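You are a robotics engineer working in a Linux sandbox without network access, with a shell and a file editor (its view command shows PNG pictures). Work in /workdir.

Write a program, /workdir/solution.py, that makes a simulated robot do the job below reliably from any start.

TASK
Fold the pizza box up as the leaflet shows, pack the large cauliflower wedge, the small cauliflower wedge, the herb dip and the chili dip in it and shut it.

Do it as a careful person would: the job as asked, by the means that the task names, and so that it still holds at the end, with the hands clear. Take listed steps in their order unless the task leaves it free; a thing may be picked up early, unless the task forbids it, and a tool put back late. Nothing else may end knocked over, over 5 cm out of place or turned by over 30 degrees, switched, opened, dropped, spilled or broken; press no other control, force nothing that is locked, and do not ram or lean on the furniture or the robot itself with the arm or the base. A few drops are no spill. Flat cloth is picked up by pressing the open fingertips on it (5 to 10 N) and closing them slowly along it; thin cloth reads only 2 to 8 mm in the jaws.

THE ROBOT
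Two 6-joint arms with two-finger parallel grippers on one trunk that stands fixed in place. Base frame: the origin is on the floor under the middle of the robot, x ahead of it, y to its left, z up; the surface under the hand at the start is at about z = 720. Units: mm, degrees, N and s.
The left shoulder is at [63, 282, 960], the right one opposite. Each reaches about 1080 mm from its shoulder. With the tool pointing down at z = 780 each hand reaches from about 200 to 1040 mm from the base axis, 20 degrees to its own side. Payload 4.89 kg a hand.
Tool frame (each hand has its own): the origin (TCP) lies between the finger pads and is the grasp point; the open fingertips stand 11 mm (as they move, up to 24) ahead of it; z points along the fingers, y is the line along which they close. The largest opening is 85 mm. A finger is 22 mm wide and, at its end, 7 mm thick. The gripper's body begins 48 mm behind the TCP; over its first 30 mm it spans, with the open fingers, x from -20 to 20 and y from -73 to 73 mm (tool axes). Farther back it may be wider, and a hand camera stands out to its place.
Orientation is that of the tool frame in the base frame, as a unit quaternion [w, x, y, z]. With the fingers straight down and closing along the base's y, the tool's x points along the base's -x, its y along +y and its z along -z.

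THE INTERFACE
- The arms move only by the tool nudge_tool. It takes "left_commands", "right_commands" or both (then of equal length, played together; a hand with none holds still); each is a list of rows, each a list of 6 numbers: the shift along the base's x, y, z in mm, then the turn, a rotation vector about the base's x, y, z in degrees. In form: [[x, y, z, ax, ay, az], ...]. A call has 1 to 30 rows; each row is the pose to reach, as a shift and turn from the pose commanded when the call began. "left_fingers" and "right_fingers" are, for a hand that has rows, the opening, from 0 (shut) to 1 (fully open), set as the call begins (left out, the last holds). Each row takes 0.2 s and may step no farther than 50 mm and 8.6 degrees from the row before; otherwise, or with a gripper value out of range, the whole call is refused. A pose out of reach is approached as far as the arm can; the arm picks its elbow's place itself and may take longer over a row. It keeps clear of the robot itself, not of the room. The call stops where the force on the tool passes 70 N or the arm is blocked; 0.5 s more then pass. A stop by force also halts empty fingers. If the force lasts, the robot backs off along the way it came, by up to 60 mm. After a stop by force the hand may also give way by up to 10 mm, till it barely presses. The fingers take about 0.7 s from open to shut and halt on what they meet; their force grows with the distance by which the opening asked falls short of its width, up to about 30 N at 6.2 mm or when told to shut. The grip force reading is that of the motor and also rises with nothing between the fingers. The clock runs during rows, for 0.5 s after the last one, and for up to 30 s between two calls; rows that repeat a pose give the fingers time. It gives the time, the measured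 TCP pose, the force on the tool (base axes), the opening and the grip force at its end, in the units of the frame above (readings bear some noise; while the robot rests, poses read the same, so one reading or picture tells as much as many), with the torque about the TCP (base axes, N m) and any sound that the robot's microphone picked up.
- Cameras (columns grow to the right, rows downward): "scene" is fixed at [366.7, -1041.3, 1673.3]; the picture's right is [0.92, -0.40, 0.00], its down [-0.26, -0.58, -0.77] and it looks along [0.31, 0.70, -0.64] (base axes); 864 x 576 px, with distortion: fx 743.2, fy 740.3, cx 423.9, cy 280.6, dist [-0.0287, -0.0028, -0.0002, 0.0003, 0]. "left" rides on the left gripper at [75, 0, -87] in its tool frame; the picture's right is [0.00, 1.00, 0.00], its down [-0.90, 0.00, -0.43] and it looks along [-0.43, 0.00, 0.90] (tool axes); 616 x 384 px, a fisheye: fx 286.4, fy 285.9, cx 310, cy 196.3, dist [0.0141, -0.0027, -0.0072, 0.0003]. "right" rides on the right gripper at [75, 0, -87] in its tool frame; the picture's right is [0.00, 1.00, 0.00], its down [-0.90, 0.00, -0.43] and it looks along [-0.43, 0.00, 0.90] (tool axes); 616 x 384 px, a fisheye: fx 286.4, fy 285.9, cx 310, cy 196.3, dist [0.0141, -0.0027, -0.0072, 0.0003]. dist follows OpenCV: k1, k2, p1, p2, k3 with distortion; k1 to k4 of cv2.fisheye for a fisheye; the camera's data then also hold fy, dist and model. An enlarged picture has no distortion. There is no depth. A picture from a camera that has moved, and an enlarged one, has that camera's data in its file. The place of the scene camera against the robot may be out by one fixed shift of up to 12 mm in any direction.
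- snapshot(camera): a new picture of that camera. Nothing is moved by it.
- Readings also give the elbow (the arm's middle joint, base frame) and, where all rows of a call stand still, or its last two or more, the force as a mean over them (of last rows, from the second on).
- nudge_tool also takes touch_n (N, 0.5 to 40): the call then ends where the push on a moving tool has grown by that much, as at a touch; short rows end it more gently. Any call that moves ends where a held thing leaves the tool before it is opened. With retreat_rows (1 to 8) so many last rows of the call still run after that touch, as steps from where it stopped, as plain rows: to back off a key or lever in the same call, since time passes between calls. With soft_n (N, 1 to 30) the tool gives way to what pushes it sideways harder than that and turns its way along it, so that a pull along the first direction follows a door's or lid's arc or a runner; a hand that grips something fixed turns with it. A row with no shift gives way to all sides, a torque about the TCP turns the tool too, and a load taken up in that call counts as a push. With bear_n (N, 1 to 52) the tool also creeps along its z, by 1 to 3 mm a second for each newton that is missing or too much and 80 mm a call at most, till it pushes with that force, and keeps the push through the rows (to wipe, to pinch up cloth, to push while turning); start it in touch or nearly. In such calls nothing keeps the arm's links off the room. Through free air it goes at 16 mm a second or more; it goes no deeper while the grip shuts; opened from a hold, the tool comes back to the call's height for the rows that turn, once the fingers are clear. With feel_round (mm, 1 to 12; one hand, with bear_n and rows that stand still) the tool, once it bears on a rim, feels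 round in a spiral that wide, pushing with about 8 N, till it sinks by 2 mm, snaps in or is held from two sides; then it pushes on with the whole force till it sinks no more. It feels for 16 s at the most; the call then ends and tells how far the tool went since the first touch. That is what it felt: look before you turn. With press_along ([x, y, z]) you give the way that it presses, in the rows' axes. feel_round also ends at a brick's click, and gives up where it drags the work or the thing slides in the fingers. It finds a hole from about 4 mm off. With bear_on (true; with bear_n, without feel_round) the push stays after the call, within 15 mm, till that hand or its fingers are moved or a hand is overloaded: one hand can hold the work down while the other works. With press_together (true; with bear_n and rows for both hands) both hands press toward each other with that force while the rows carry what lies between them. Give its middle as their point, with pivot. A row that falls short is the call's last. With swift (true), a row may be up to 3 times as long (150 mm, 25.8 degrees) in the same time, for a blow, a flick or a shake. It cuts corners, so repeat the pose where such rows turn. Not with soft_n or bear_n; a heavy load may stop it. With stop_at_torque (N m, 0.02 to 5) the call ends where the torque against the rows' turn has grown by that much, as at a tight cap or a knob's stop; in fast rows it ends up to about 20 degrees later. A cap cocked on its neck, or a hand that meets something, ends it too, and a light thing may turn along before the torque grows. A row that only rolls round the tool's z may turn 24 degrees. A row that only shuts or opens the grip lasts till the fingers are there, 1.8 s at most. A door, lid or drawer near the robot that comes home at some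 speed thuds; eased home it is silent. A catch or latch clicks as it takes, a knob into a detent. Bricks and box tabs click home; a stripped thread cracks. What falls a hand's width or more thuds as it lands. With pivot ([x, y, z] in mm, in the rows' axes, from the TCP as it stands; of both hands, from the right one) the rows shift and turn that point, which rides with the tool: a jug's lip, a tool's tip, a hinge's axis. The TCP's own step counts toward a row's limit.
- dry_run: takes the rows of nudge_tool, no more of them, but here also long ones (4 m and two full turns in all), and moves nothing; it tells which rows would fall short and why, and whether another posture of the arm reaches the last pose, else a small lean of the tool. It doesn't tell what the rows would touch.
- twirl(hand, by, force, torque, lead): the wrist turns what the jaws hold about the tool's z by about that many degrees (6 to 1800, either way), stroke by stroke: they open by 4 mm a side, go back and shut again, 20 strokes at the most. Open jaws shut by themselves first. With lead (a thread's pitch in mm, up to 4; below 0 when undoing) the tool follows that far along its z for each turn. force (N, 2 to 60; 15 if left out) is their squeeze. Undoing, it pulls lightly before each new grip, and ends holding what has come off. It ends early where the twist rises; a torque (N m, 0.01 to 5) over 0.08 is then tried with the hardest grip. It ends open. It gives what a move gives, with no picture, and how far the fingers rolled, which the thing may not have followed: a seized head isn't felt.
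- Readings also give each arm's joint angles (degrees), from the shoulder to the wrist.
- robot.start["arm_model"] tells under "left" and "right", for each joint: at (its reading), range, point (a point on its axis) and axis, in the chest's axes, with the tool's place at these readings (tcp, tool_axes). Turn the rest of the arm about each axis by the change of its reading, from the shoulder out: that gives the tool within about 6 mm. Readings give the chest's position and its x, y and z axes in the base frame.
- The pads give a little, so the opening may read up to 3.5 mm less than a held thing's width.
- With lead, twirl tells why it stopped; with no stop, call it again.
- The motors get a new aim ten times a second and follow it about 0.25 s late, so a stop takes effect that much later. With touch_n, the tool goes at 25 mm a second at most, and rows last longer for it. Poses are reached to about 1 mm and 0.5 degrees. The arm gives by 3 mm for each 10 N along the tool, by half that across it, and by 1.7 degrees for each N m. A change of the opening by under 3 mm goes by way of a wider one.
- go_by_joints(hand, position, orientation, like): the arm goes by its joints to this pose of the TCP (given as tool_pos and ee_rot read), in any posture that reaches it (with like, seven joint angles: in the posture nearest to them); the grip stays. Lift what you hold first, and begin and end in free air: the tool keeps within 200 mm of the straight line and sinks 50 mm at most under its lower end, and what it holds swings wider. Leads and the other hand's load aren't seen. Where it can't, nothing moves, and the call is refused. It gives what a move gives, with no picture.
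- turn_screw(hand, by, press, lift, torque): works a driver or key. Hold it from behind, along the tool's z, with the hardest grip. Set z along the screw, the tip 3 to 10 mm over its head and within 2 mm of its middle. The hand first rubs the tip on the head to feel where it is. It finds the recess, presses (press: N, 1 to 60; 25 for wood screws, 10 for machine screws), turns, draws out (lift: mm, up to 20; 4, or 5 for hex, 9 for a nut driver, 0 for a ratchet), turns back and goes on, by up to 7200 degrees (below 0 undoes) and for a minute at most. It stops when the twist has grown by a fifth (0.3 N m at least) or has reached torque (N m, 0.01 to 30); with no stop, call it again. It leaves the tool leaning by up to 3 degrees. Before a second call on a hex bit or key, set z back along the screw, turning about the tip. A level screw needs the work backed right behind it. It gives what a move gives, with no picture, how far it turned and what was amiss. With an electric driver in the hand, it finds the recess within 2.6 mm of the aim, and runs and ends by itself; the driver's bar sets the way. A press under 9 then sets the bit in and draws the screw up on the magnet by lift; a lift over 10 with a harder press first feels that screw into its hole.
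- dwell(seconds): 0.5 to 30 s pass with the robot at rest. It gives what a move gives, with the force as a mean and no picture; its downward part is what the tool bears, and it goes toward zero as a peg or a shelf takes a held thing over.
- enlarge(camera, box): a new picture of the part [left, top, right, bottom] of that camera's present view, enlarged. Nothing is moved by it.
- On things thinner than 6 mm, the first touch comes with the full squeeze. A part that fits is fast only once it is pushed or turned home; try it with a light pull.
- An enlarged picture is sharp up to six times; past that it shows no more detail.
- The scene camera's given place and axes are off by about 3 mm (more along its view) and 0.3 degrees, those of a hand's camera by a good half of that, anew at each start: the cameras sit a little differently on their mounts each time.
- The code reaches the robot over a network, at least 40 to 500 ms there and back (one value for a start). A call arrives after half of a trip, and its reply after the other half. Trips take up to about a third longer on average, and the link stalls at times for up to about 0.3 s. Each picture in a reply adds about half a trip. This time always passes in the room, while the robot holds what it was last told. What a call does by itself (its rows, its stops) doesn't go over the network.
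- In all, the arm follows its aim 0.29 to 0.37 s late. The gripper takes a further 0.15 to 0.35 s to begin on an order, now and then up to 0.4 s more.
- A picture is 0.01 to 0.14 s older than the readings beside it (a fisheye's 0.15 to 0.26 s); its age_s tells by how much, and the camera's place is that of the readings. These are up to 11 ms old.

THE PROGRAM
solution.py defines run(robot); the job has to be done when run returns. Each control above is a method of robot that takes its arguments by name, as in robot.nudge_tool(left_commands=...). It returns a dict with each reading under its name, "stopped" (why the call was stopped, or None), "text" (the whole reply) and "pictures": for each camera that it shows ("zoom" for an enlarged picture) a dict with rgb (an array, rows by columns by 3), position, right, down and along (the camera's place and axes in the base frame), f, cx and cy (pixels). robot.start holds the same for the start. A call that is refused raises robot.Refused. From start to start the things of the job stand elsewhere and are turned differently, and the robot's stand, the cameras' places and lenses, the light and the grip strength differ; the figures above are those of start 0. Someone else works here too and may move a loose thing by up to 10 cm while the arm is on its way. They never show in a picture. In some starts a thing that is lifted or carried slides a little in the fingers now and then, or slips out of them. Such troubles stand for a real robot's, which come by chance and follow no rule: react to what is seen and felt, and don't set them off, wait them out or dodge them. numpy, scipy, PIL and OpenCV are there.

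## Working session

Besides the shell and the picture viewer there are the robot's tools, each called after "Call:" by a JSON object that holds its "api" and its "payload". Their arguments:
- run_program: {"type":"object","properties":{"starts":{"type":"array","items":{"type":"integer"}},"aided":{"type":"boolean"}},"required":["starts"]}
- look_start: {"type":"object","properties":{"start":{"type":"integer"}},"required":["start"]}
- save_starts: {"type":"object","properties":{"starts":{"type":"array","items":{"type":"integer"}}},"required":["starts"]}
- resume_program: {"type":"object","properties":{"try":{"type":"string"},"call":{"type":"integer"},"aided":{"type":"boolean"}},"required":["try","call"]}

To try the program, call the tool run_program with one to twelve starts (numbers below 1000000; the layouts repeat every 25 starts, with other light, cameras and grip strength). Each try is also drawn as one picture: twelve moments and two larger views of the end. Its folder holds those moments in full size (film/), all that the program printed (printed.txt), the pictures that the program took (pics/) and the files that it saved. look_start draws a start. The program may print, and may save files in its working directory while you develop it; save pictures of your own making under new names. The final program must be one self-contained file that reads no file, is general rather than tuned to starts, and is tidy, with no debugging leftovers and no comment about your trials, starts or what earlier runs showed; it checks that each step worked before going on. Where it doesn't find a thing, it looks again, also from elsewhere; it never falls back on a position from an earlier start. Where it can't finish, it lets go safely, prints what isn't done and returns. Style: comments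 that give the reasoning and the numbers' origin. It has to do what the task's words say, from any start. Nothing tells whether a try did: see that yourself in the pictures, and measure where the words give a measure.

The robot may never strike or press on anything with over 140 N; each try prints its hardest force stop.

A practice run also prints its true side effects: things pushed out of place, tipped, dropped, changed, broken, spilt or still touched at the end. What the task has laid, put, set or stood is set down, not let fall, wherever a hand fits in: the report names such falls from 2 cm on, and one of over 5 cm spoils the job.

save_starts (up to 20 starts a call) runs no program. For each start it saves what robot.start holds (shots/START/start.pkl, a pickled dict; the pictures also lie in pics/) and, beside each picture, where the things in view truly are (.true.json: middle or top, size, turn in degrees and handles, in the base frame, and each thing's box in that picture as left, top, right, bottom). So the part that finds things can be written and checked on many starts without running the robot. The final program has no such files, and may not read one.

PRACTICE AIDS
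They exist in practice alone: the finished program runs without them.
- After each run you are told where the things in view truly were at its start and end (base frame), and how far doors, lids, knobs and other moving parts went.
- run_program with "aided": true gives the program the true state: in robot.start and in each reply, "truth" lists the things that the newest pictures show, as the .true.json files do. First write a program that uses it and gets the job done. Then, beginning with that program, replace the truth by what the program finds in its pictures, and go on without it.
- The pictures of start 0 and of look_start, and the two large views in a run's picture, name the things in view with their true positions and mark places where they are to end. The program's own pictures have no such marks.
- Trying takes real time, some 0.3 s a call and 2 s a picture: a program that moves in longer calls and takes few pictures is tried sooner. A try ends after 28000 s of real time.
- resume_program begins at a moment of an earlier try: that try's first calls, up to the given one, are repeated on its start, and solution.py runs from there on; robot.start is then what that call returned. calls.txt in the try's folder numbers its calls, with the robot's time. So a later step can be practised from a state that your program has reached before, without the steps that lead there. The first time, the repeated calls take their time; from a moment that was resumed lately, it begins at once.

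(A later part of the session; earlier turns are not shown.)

View /workdir/pics/l1.png

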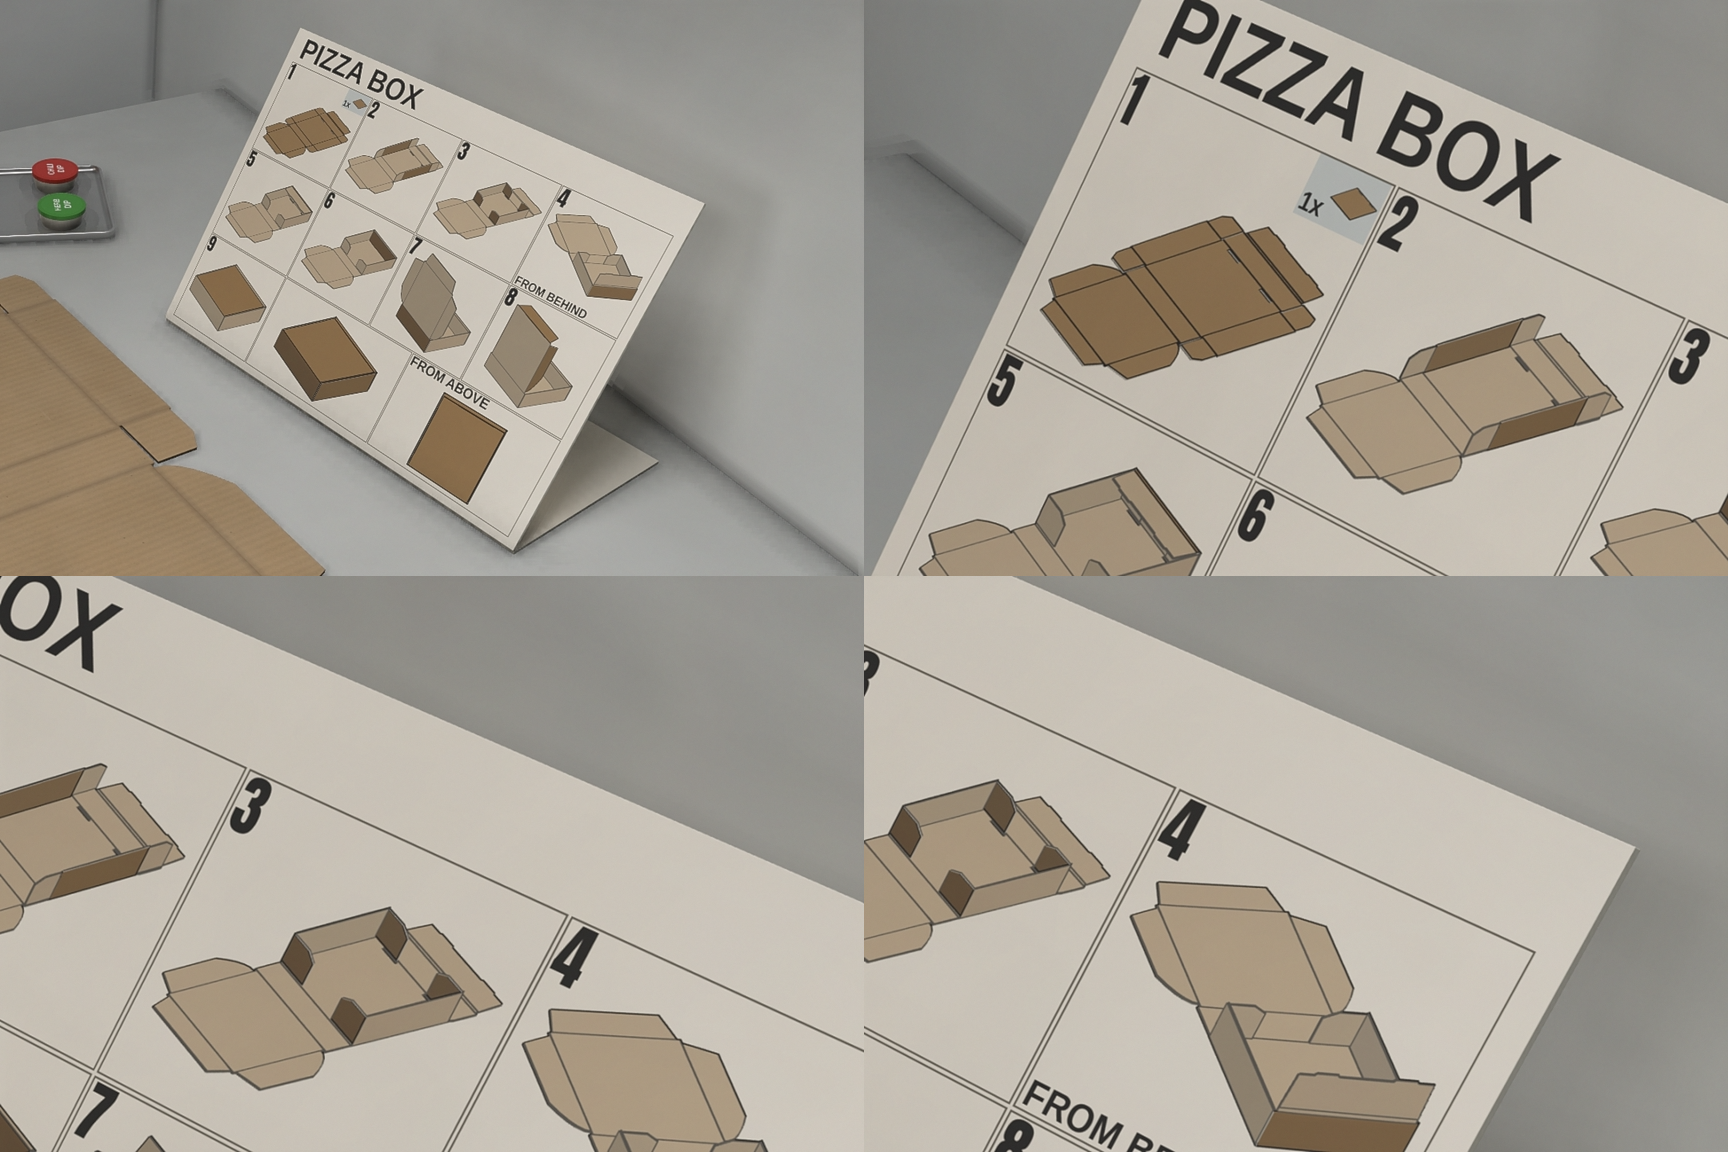

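View /workdir/pics/l2.png

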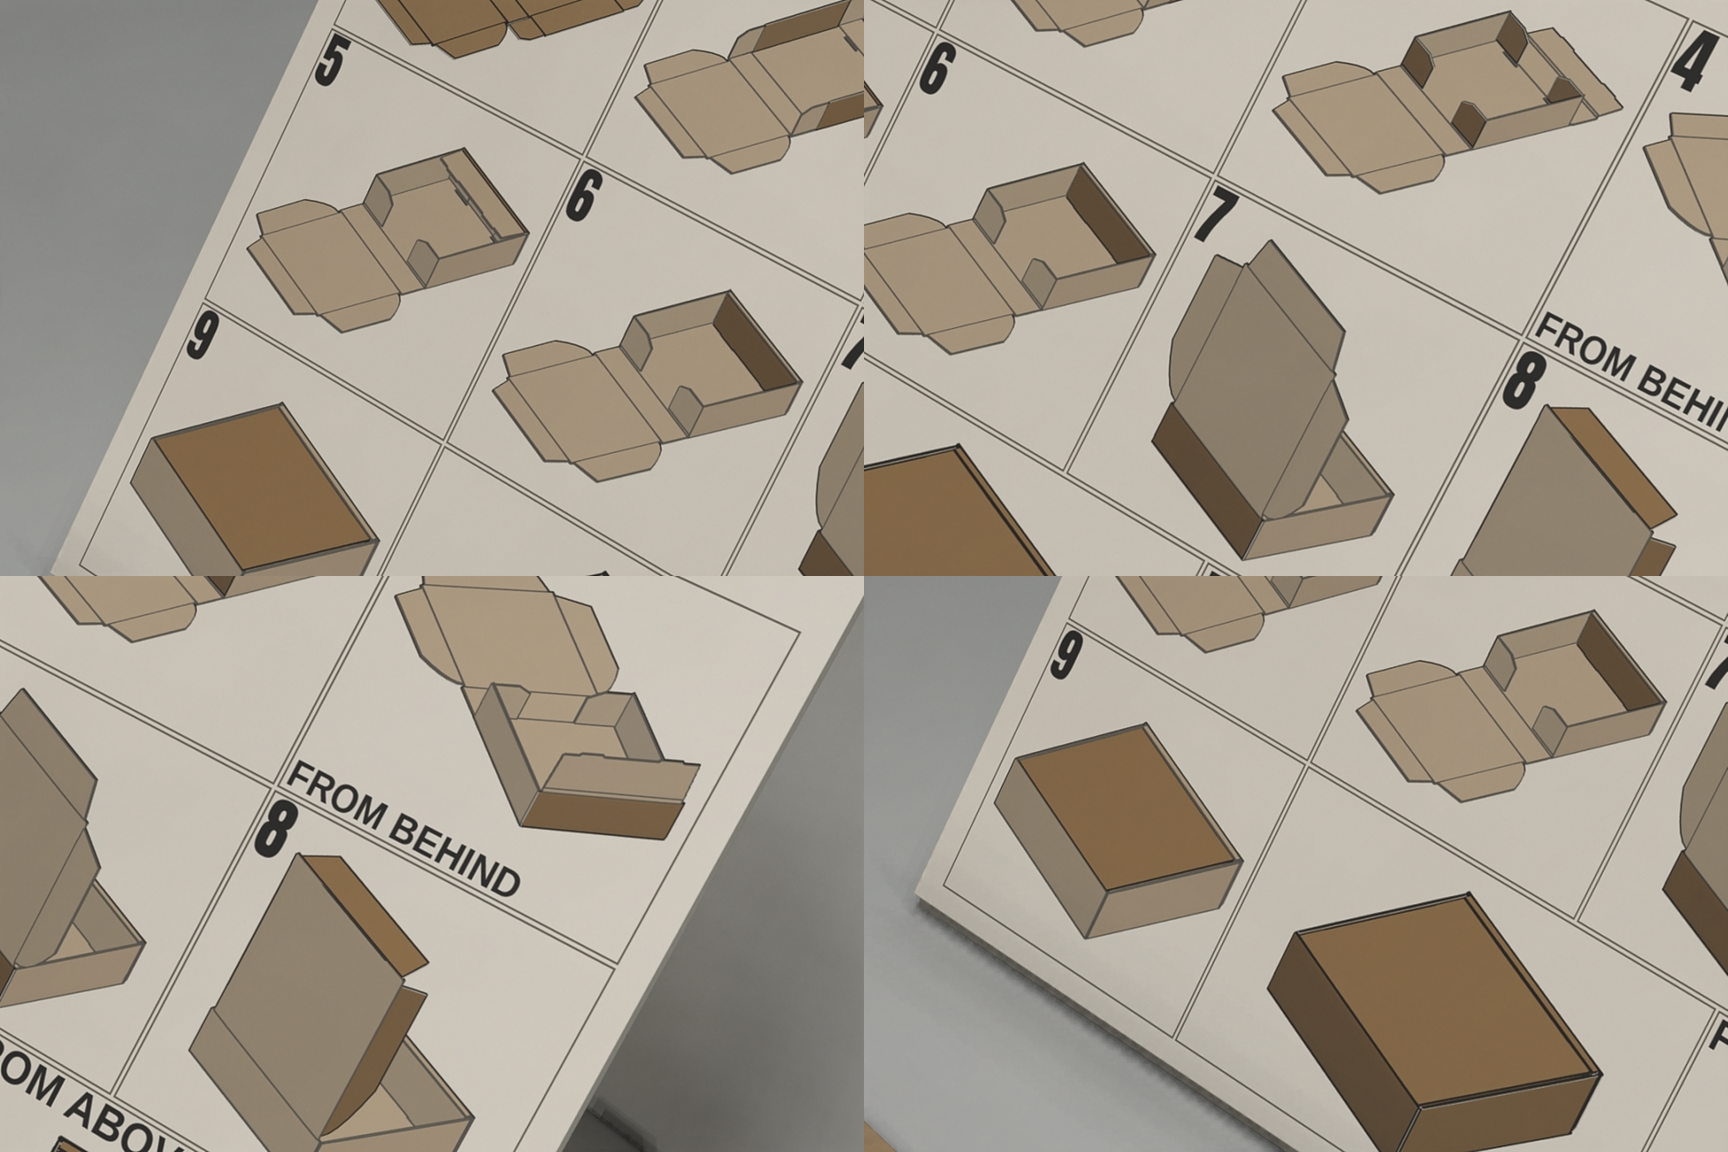

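View /workdir/pics/l3.png

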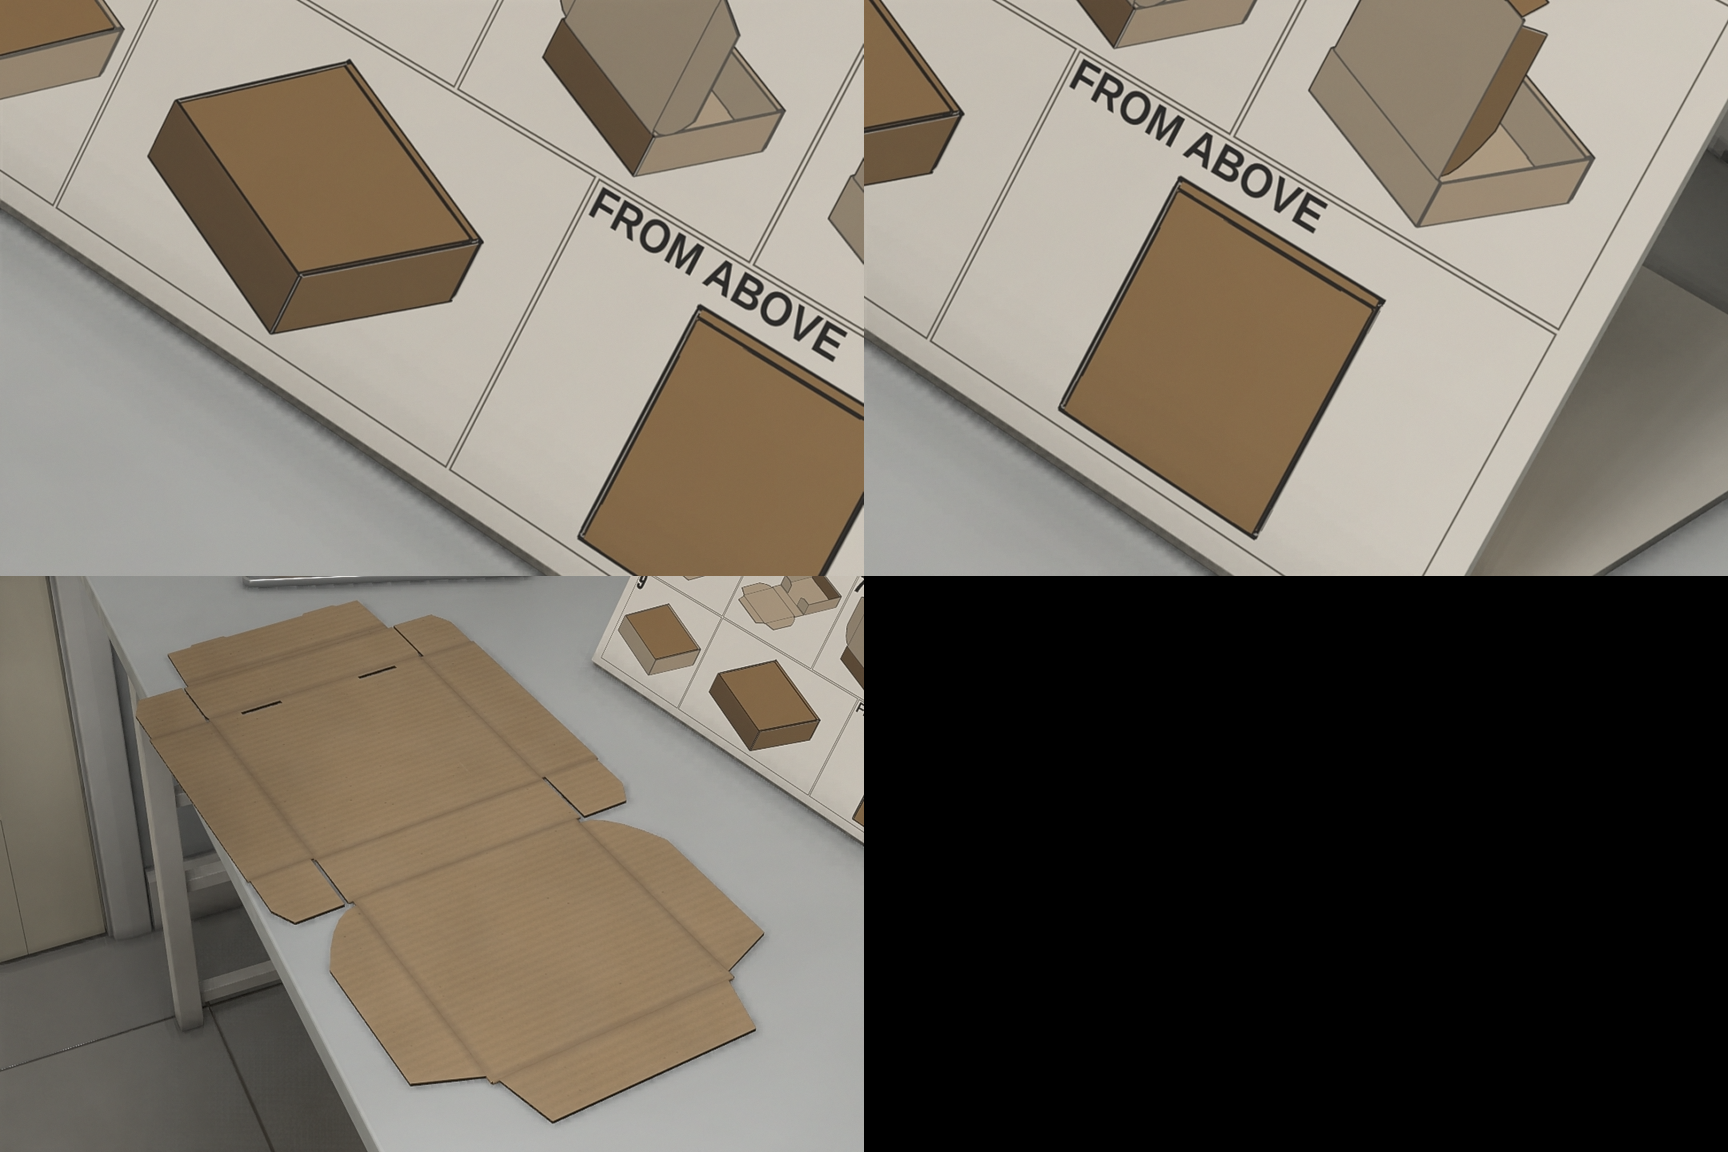

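```bash
cd /workdir; mkdir -p dev; cat > dev/cam.py <<'E'
import numpy as np, cv2, json
def load(png):
    c=json.load(open(png[:-4]+'.json')); c['rgb']=cv2.imread(png)[:,:,::-1].copy(); return c
def project(c,P):
    P=np.asarray(P,float); d=P-np.array(c['position'])
    x=d@np.array(c['right']); y=d@np.array(c['down']); z=d@np.array(c['along'])
    f=c['f']; fy=c.get('fy',f); m=c.get('model'); k=c.get('dist')
    if m=='fisheye':
        r=np.hypot(x,y)+1e-9; th=np.arctan2(r,z); t2=th*th
        td=th*(1+t2*(k[0]+t2*(k[1]+t2*(k[2]+t2*k[3]))))
        a=x/r*td; b=y/r*td
    else:
        a=x/z; b=y/z
        if k is not None:
            r2=a*a+b*b; s=1+r2*(k[0]+r2*(k[1]+r2*k[4]))
            a,b=a*s+2*k[2]*a*b+k[3]*(r2+2*a*a), b*s+k[2]*(r2+2*b*b)+2*k[3]*a*b
    return np.stack([c['cx']+f*a,c['cy']+fy*b],-1)
def ortho(c,o,yaw,ur,vr,z,s):
    # picture: columns along v, rows along u
    u=np.arange(ur[0],ur[1],1/s); v=np.arange(vr[0],vr[1],1/s)
    V,U=np.meshgrid(v,u); a=np.radians(yaw)
    P=np.stack([o[0]+U*np.cos(a)-V*np.sin(a),o[1]+U*np.sin(a)+V*np.cos(a),U*0+z],-1)
    p=project(c,P).astype(np.float32)
    return cv2.remap(c['rgb'],p[...,0],p[...,1],cv2.INTER_CUBIC)
E
python3 -c "
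import json,glob
names=set()
for f in glob.glob('shots/*/pics/*.true.json'):
    for t in json.load(open(f))['things']: names.add(t['name'])
print(names)"
cat > solution.py <<'E'
import numpy as np, pickle
def run(robot):
    s=robot.start
    print([ (t['name'],t.get('centre')) for t in s['truth']] if isinstance(s['truth'],list) else s['truth'])
    b=[t for t in s['truth'] if t['name']=='pizza box'][0]
    c=np.array(b['centre'])
    cur=np.array(s['right_tool_pos'])
    for dv in (110,-100,-300):
      for du in (-90,110):
        tgt=c+np.array([du,dv,150])
        d=tgt-cur; n=int(np.ceil(np.linalg.norm(d)/45))
        r=robot.nudge_tool(right_commands=[list(d*(i+1)/n)+[0,0,0] for i in range(n)])
        cur=tgt
        print(r['text'], list(r['pictures']))
        r=robot.enlarge(camera='right',box=[158,20,462,250])
    print(r['truth'])
E
```

```text
{'pizza box left side', 'pizza box lid flap', 'small sheet pan', 'pizza box left back ear', 'pizza box wall top', 'pizza box inner wall', 'chili dip', 'pizza box lid', 'herb dip', 'small cauliflower wedge', 'door lever', 'pizza box back wall', 'pizza box right side', 'pizza box right back ear', 'pizza box inside', 'door', 'pizza box left lid wing', 'pizza box front wall', 'pizza box', 'pizza box right lid wing', 'pizza box right front ear', 'pizza box left front ear', 'large cauliflower wedge'}
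```

Call:
{"api": "run_program", "payload": {"starts": [2], "aided": true}}

```text
start 2: the program ran to its end; ended at 13 s after 12 calls; force stops 0; side effects: none; picture: runs/003_start2/film.png
truly, at the start (base frame, mm): pizza box middle [724.0, -69.0, 721.0], turned -180.0 degrees; large cauliflower wedge middle [861.0, 253.0, 734.0], turned 82.0 degrees; pizza box inside top [724.0, -70.0, 723.0], turned -180.0 degrees; small cauliflower wedge middle [774.0, 267.0, 734.0], turned -98.0 degrees; herb dip middle [949.0, 201.0, 734.0], turned 82.0 degrees; chili dip middle [961.0, 282.0, 734.0], turned 82.0 degrees; pizza box right back ear middle [596.0, -202.0, 721.0], turned to 0.0 degrees (shut 90.0, open 0.0); door lever middle [439.0, 622.0, 1021.0], turned to -0.0 degrees (shut 0.0, open 40.0); pizza box right side middle [595.0, -70.0, 721.0], turned to 0.0 degrees (shut 90.0, open 0.0); pizza box back wall middle [725.0, -203.0, 721.0], turned to -0.0 degrees (shut 90.0, open 0.0); pizza box right lid wing middle [607.0, -336.0, 721.0], turned to 0.0 degrees (shut 90.0, open 0.0); pizza box right front ear middle [594.0, 63.0, 721.0], turned to -0.0 degrees (shut 90.0, open 0.0); pizza box lid middle [726.0, -332.0, 721.0], turned to 0.0 degrees (shut 90.0, open 0.0); pizza box front wall middle [723.0, 66.0, 721.0], turned to -0.0 degrees (shut 90.0, open 0.0); pizza box inner wall middle [723.0, 127.0, 721.0], turned to 0.0 degrees (shut 90.0, open 0.0); pizza box wall top middle [723.0, 97.0, 721.0], turned to -0.0 degrees (shut 90.0, open 0.0)
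truly, at the end (base frame, mm): pizza box middle [724.0, -69.0, 721.0], turned -180.0 degrees; large cauliflower wedge middle [861.0, 253.0, 734.0], turned 82.0 degrees; pizza box inside top [724.0, -70.0, 723.0], turned -180.0 degrees; small cauliflower wedge middle [774.0, 267.0, 734.0], turned -98.0 degrees; herb dip middle [949.0, 201.0, 734.0], turned 82.0 degrees; chili dip middle [961.0, 282.0, 734.0], turned 82.0 degrees; pizza box left lid wing middle [845.0, -335.0, 721.0], turned to 0.0 degrees (shut 90.0, open 0.0); pizza box lid middle [726.0, -332.0, 721.0], turned to 0.0 degrees (shut 90.0, open 0.0); pizza box lid flap middle [727.0, -456.0, 721.0], turned to 0.0 degrees (shut 90.0, open 0.0); pizza box left back ear middle [854.0, -200.0, 721.0], turned to 0.0 degrees (shut 90.0, open 0.0); pizza box back wall middle [725.0, -203.0, 721.0], turned to -0.0 degrees (shut 90.0, open 0.0); pizza box right lid wing middle [607.0, -336.0, 721.0], turned to 0.0 degrees (shut 90.0, open 0.0); door lever middle [439.0, 622.0, 1021.0], turned to -0.0 degrees (shut 0.0, open 40.0); pizza box right back ear middle [596.0, -202.0, 721.0], turned to 0.0 degrees (shut 90.0, open 0.0); pizza box leaflet middle [1080.0, -145.0, 853.0], turned -83.0 degrees; pizza box left side middle [853.0, -68.0, 721.0], turned to 0.0 degrees (shut 90.0, open 0.0)
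truly, parts that move: pizza box right back ear turns from 90 (shut) to 0 (open) degrees: 0 at the start, 0 to 0 on the way, 0 at the end; door lever turns from 0 (shut) to 40 (open) degrees: -0 at the start, -0 to -0 on the way, -0 at the end; pizza box right side turns from 90 (shut) to 0 (open) degrees: 0 at the start, 0 to 0 on the way, 0 at the end; pizza box back wall turns from 90 (shut) to 0 (open) degrees: -0 at the start, -0 to -0 on the way, -0 at the end; pizza box right lid wing turns from 90 (shut) to 0 (open) degrees: 0 at the start, 0 to 0 on the way, 0 at the end; pizza box right front ear turns from 90 (shut) to 0 (open) degrees: -0 at the start, -0 to -0 on the way, -0 at the end; pizza box lid turns from 90 (shut) to 0 (open) degrees: 0 at the start, 0 to 0 on the way, 0 at the end; pizza box front wall turns from 90 (shut) to 0 (open) degrees: -0 at the start, -0 to -0 on the way, -0 at the end
.0], 'size': [176.0, 176.0], 'yaw': -180.0}, {'name': 'small cauliflower wedge', 'centre': [774.0, 267.0, 734.0], 'size': [84.0, 42.0, 20.0], 'yaw': -98.0, 'tilt': 0, 'foot_top_z': [724.0, 743.0]}, {'name': 'herb dip', 'centre': [949.0, 201.0, 734.0], 'size': [52.0, 52.0, 21.0], 'yaw': 82.0, 'tilt': 0, 'foot_top_z': [724.0, 745.0]}, {'name': 'chili dip', 'centre': [961.0, 282.0, 734.0], 'size': [52.0, 52.0, 21.0], 'yaw': 82.0, 'tilt': 0, 'foot_top_z': [724.0, 745.0]}, {'name': 'pizza box left lid wing', 'centre': [845.0, -335.0, 721.0], 'handles': [[862.0, -348.0, 721.0]], 'moves': 'turns', 'axis': [0.01, -1.0, 0.0], 'pivot': [823.0, -331.0, 721.0], 'now': 0.0, 'shut_open': [90.0, 0.0]}, {'name': 'pizza box lid', 'centre': [726.0, -332.0, 721.0], 'moves': 'turns', 'axis': [-1.0, -0.01, 0.0], 'pivot': [725.0, -230.0, 721.0], 'now': 0.0, 'shut_open': [90.0, 0.0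]}, {'name': 'pizza box lid flap', 'centre': [727.0, -456.0, 721.0], 'handles': [[727.0, -472.0, 721.0]], 'moves': 'turns', 'axis': [-1.0, -0.01, 0.0], 'pivot': [727.0, -433.0, 721.0], 'now': 0.0, 'shut_open': [90.0, 0.0]}, {'name': 'pizza box left back ear', 'centre': [854.0, -200.0, 721.0], 'handles': [[843.0, -223.0, 721.0]], 'moves': 'turns', 'axis': [-1.0, -0.01, 0.0], 'pivot': [855.0, -171.0, 721.0], 'now': 0.0, 'shut_open': [90.0, 0.0]}, {'name': 'pizza box back wall', 'centre': [725.0, -203.0, 721.0], 'moves': 'turns', 'axis': [-1.0, -0.01, 0.0], 'pivot': [725.0, -175.0, 721.0], 'now': -0.0, 'shut_open': [90.0, 0.0]}, {'name': 'pizza box right lid wing', 'centre': [607.0, -336.0, 721.0], 'handles': [[590.0, -349.0, 721.0]], 'moves': 'turns', 'axis': [-0.01, 1.0, 0.0], 'pivot': [629.0, -333.0, 721.0], 'now': 0.0, 'shut_open': [90.0, 0.0]}, {'name': 'door lever', 'centre': [439.0, 622.0, 1021.0], 'handles': [[408.0, 544.0, 1022.0]], 'moves': 'turns', 'axis': [0.0, -1.0, 0.0], 'pivot': [478.0, 602.0, 1020.0], 'now': -0.0, 'shut_open': [0.0, 40.0]}, {'name': 'pizza box right back ear', 'centre': [596.0, -202.0, 721.0], 'handles': [[601.0, -225.0, 721.0]], 'moves': 'turns', 'axis': [-1.0, -0.01, 0.0], 'pivot': [595.0, -173.0, 721.0], 'now': 0.0, 'shut_open': [90.0, 0.0]}, {'name': 'pizza box leaflet', 'centre': [1080.0, -145.0, 853.0], 'size': [420.0, 193.0, 265.0], 'yaw': -83.0, 'tilt': 0, 'foot_top_z': [720.0, 985.0]}, {'name': 'pizza box left side', 'centre': [853.0, -68.0, 721.0], 'moves': 'turns', 'axis': [0.01, -1.0, 0.0], 'pivot': [826.0, -68.0, 721.0], 'now': 0.0, 'shut_open': [90.0, 0.0]}]
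```

```bash
cd /workdir; ls runs/003_start2/pics | tr '\n' ' '; sed -n 2,30p runs/003_start2/printed.txt | cut -c1-200; python3 -c "
import sys; sys.path.insert(0,'dev')
from cam import *
import glob
fs=sorted(glob.glob('runs/003_start2/pics/*_right.png'))[1:]
ims=[cv2.imread(f) for f in fs]
cv2.imwrite('pics/a.png', np.vstack([np.hstack(ims[i:i+2]) for i in (0,2,4)]))
"
```

```text
000_left.json 000_left.png 000_right.json 000_right.png 000_scene.json 000_scene.png 002_zoom.json 002_zoom.png 004_zoom.json 004_zoom.png 007_zoom.json 007_zoom.png 009_zoom.json 009_zoom.png 011_zoom.json 011_zoom.png 014_zoom.json 014_zoom.png t: 2.0
left_tool_pos: [509.4, 350.7, 981.5]
left_ee_rot: [0.0, 0.0, 1.0, 0.0]
left_contact_force: [0.0, -0.4, -0.2]
left_wrist_torque: [0.02, 0.0, -0.05]
left_finger_gap: 85.4
left_grasp_force: 0.0
left_joint angles: [-8.4, -3.1, 0.0, 117.3, 114.2, 90.0, -8.4]
left_elbow: [36.1, 411.2, 1383.3]
right_tool_pos: [634.1, 40.0, 868.7]
right_ee_rot: [-0.001, 0.0, 1.0, -0.002]
right_contact_force: [0.4, 0.1, -0.1]
right_wrist_torque: [-0.05, -0.02, -0.01]
right_finger_gap: 85.5
right_grasp_force: 0.0
right_joint angles: [28.2, 40.0, 0.0, 76.4, 116.3, 90.1, 28.3]
right_elbow: [296.1, -284.5, 1288.1]
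right joints allow a turn about the tool's z of: [140.0, -200.0]
chest position: [0.1, 0.0, 960.1]
chest axes: [[1.0, 0.0001, 0.0], [-0.0001, 1.0, -0.0001], [0.0, 0.0001, 1.0]] []
t: 3.9
left_tool_pos: [509.5, 350.5, 981.5]
left_ee_rot: [0.0, 0.0, 1.0, 0.0]
left_contact_force: [1.1, 0.1, 0.1]
left_wrist_torque: [0.02, 0.02, 0.02]
left_finger_gap: 85.4
left_grasp_force: 0.0
left_joint angles: [-8.4, -3.1, 0.0, 117.3, 114.3, 90.0, -8.4]
left_elbow: [36.1, 411.2, 1383.3]Traceback (most recent call last):
  File "<string>", line 7, in <module>
    cv2.imwrite('pics/a.png', np.vstack([np.hstack(ims[i:i+2]) for i in (0,2,4)]))
                                         ~~~~~~~~~^^^^^^^^^^^^
    return _nx.concatenate(arrs, 1, dtype=dtype, casting=casting)
           ~~~~~~~~~~~~~~~^^^^^^^^^^^^^^^^^^^^^^^^^^^^^^^^^^^^^^^
ValueError: need at least one array to concatenate
```

View /workdir/pics/a.png

```text
The path /workdir/pics/a.png does not exist. Please provide a valid path.
```

```bash
cd /workdir; python3 -c "
import sys; sys.path.insert(0,'dev')
from cam import *
import glob
fs=sorted(glob.glob('runs/003_start2/pics/*_zoom.png'))
print(open(fs[0][:-4]+'.json').read())
ims=[cv2.imread(f) for f in fs]
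cv2.imwrite('pics/a.png', np.vstack([np.hstack(ims[i:i+2]) for i in (0,2,4)]))
"
```

```text
{"position": [559.2, 40.5, 955.5], "right": [-0.0003, 1.0, -0.0017], "down": [0.9036, 0.001, 0.4283], "along": [0.4283, -0.0014, -0.9036], "f": 450.7, "cx": 307.8, "cy": 439.6, "age_s": 0.191}
```

View /workdir/pics/a.png

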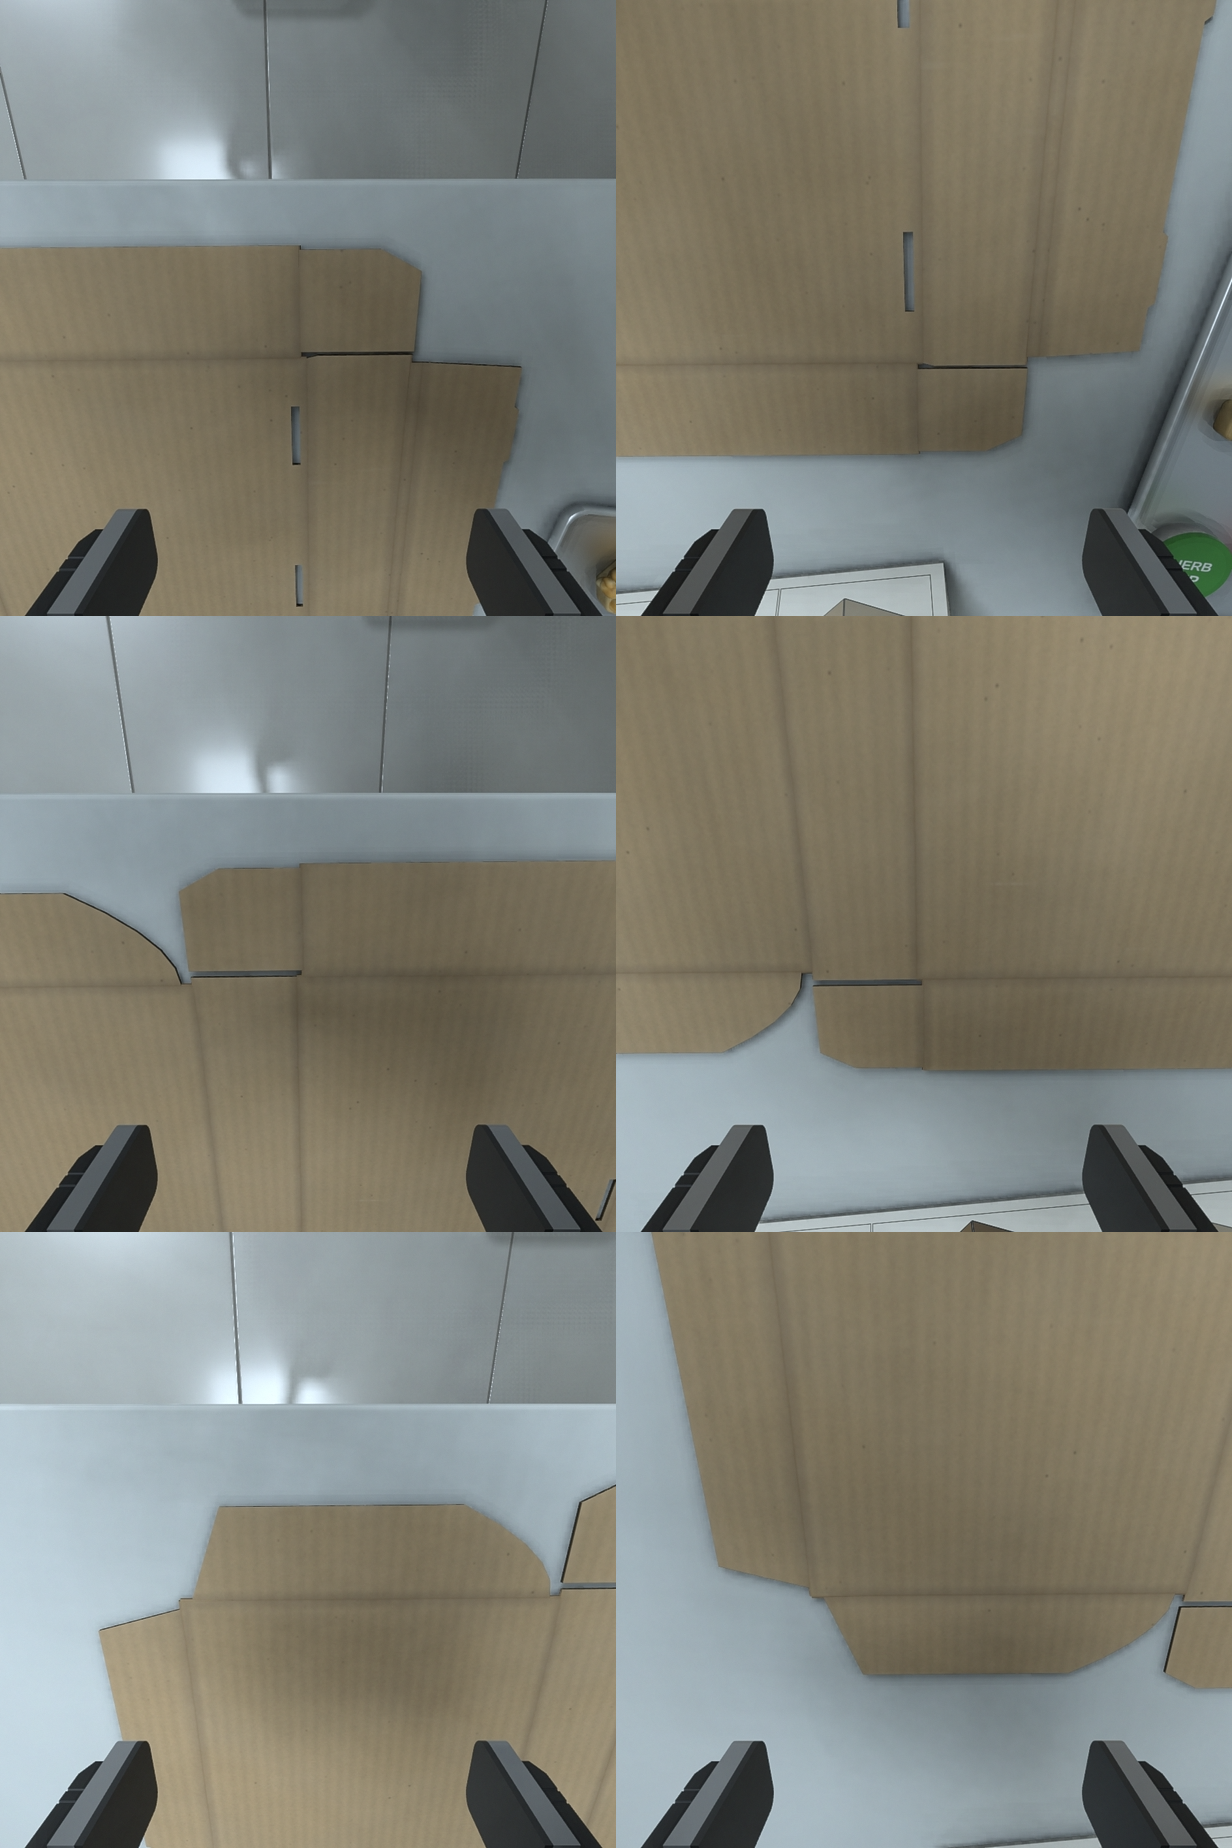

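```bash
cd /workdir; cat > dev/mos.py <<'E'
import sys; sys.path.insert(0,'dev')
from cam import *
import glob
fs=sorted(glob.glob('runs/003_start2/pics/*_zoom.png'))
s=2.5; ur=(-170,170); vr=(-430,240)
best=None
u=np.arange(ur[0],ur[1],1/s); v=np.arange(vr[0],vr[1],1/s); V,U=np.meshgrid(v,u)
out=np.zeros(U.shape+(3,),np.uint8); bs=np.full(U.shape,1e9)
a=np.radians(0.4)
P=np.stack([724.2+U*np.cos(a)-V*np.sin(a),-68.8+U*np.sin(a)+V*np.cos(a),U*0+723],-1)
for f in fs:
    c=load(f); p=project(c,P).astype(np.float32)
    im=cv2.remap(c['rgb'],p[...,0],p[...,1],cv2.INTER_CUBIC)
    ok=(p[...,0]>2)&(p[...,0]<613)&(p[...,1]>2)&(p[...,1]<500)
    d=np.linalg.norm(P-np.array(c['position']),axis=-1); d[~ok]=1e9
    m=d<bs; out[m]=im[m]; bs[m]=d[m]
out=out[:,:,::-1].copy()
for x in range(-420,240,20):
    X=int((x-vr[0])*s); cv2.line(out,(X,0),(X,8),(0,0,255),1); cv2.putText(out,str(x),(X-14,20),0,0.35,(0,0,255),1)
for y in range(-160,170,20):
    Y=int((y-ur[0])*s); cv2.line(out,(0,Y),(8,Y),(0,0,255),1); cv2.putText(out,str(y),(10,Y+4),0,0.35,(0,0,255),1)
cv2.imwrite('pics/a.png',out)
E
python3 dev/mos.py
```

```text
(no output)
```

View /workdir/pics/a.png

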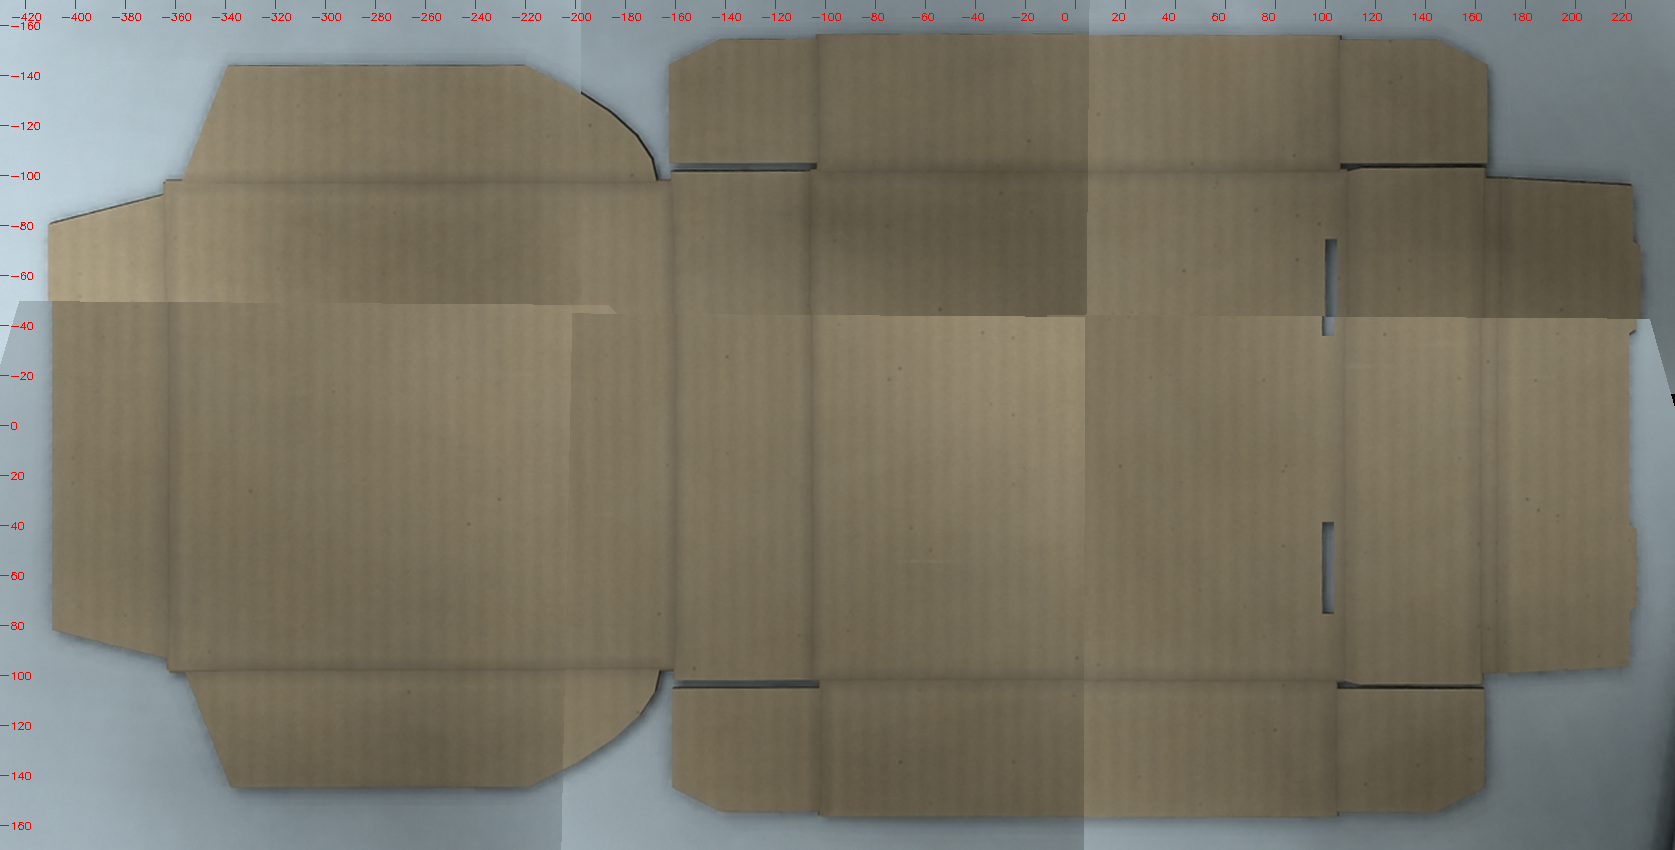

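```bash
cd /workdir
cat > dev/lib.py <<'E'
import numpy as np
import cv2
from scipy.spatial.transform import Rotation as Rot

DOWN = np.diag([-1.0, 1.0, -1.0])
def rv(v): return Rot.from_rotvec(np.radians(np.asarray(v, float))).as_matrix()
def rvec(R): return np.degrees(Rot.from_matrix(R).as_rotvec())
def quat(q): return Rot.from_quat([q[1], q[2], q[3], q[0]]).as_matrix()
def A(*x): return np.array(x, float)
np.set_printoptions(precision=1, suppress=True, linewidth=200)

class Rig:
    def __init__(s, robot):
        s.robot = robot; s.r = robot.start; s.cmd = {}; s.open = {}
        for h in ('left', 'right'):
            s.sync(h); s.open[h] = s.r[h+'_finger_gap']/85
        s.o = A(0,0,720); s.B = np.eye(3); s.n = 0
    def pose(s, h): return np.array(s.r[h+'_tool_pos']), quat(s.r[h+'_ee_rot'])
    def force(s, h): return s.B.T @ np.array(s.r[h+'_contact_force'])
    def sync(s, h): s.cmd[h] = s.pose(h)
    def frame(s, x, y, yaw): s.o = A(x, y, 720); s.B = rv([0,0,yaw])
    def P(s, p, yaw=0, lean=(0,0), at=(0,0,0)):
        """box-frame point p of tool point at; lean = direction (u,v) the body leans to, in degrees"""
        R = s.B @ rv([-lean[1], lean[0], 0]) @ rv([0,0,yaw]) @ DOWN
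        return s.o + s.B @ A(*p) - R @ A(*at), R
    def loc(s, h, at=(0,0,0)):
        p, R = s.pose(h); return s.B.T @ (p + R @ A(*at) - s.o)
    def go(s, left=None, right=None, lf=None, rf=None, step=45, turn=8, hold=0, **kw):
        paths = {h: p for h, p in (('left', left), ('right', right)) if p is not None}
        paths = {h: [s.cmd[h]] + (p if isinstance(p, list) else [p]) for h, p in paths.items()}
        m = max(len(p) for p in paths.values())
        for p in paths.values(): p += [p[-1]] * (m - len(p))
        rows = {h: [] for h in paths}
        for i in range(1, m):
            n = 1
            for p in paths.values():
                n = max(n, int(np.ceil(np.linalg.norm(p[i][0]-p[i-1][0])/step - 1e-6)), int(np.ceil(np.linalg.norm(rvec(p[i][1] @ p[i-1][1].T))/turn - 1e-6)))
            for h, p in paths.items():
                w = rvec(p[i][1] @ p[i-1][1].T)
                for k in range(1, n+1):
                    rows[h].append((p[i-1][0] + (p[i][0]-p[i-1][0])*k/n, rv(w*k/n) @ p[i-1][1]))
        for h in rows: rows[h] += [rows[h][-1]] * hold
        N = len(next(iter(rows.values())))
        for a in range(0, N, 30):
            args = dict(kw)
            for h, f in (('left', lf), ('right', rf)):
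                if h not in rows: continue
                p0, R0 = s.cmd[h]
                args[h+'_commands'] = [[float(x) for x in (*(p-p0), *rvec(R @ R0.T))] for p, R in rows[h][a:a+30]]
                if f is not None and a == 0: args[h+'_fingers'] = float(f); s.open[h] = f
            s.r = s.robot.nudge_tool(**args); s.n += 1
            for h in rows:
                if s.r['stopped'] or 'bear_n' in kw or 'soft_n' in kw: s.sync(h)
                else: s.cmd[h] = rows[h][a:a+30][-1]
            if s.r['stopped']:
                if 'touch_n' not in kw: print('STOP', s.r['stopped'])
                return False
        return True
    def shift(s, h, d):
        p, R = s.cmd[h]; return p + s.B @ A(*d), R
    def truth(s, cams=('scene',)):
        T = {}
        for c in cams:
            r = s.robot.snapshot(camera=c); s.n += 1
            for t in r['truth']: T[t['name'].replace('pizza box ', '')] = t
        s.T = T
        return T
    def refr(s, T=None):
        b = (T or s.T)['pizza box']; s.frame(b['centre'][0], b['centre'][1], b['yaw'] - 180)
    def show(s, tag, cams=('scene',)):
        T = s.truth(cams); b = T.get('pizza box', {})
        ab = lambda n: ''.join(w[0] for w in n.split()).upper() + ('d' if n == 'lid' else '')
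        print(f"#{s.n} t={s.r['t']:.0f} {tag}: box {b.get('centre')} {b.get('yaw')} tilt {b.get('tilt')} |", ' '.join(f"{ab(n)}={t['now']:.0f}" for n, t in sorted(T.items()) if 'now' in t and 'door' not in n and abs(t['now']) > 0.4))
    def st(s, h, at=(0,0,0), tag=''):
        p, R = s.pose(h)
        print(f"   {tag} {h} at {s.loc(h, at)} err {s.B.T@(p-s.cmd[h][0])} {np.linalg.norm(rvec(R@s.cmd[h][1].T)):.1f}deg F {s.force(h)} gap {s.r[h+'_finger_gap']}", s.r['stopped'] or '', s.r.get('sound') or '')
def begin(robot):
    g = Rig(robot)
    g.T = {t['name'].replace('pizza box ', ''): t for t in robot.start['truth']} if 'truth' in robot.start else {}
    if 'pizza box' not in g.T: g.truth()
    g.refr(); return g
E
cat > dev/mk.sh <<'E'
#!/bin/sh
cd /workdir; cat dev/lib.py dev/$1.py > solution.py
E
chmod +x dev/mk.sh
cat > dev/e1.py <<'E'
def run(robot):
    g = begin(robot)
    print(list(robot.start.keys()))
    g.go(left=g.P((0,70,60), 90, (0,20)), right=g.P((-175,-60,60), 90, (-20,0)), rf=0, hold=2)
    g.st('left'); g.st('right')
    g.go(left=g.P((0,70,22), 90, (0,20)), hold=1)
    g.go(left=g.P((0,70,5), 90, (0,20)), touch_n=3, step=3); g.st('left'); print(g.r['text'])
    g.go(left=g.cmd['left'], bear_n=20, bear_on=True, hold=6); g.st('left'); print(g.r['text'].split('\n')[0], g.r['text'].split('\n')[-1])
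    g.go(right=g.P((-170,-60,32), 90, (-20,0)), hold=1); g.st('right')
    g.go(right=g.P((-170,-60,10), 90, (-20,0)), touch_n=3, step=3); g.st('right')
    g.show('x', ('scene','left','right'))
    print(sorted(g.T))
    print('done')
E
dev/mk.sh e1
```

```text
(no output)
```

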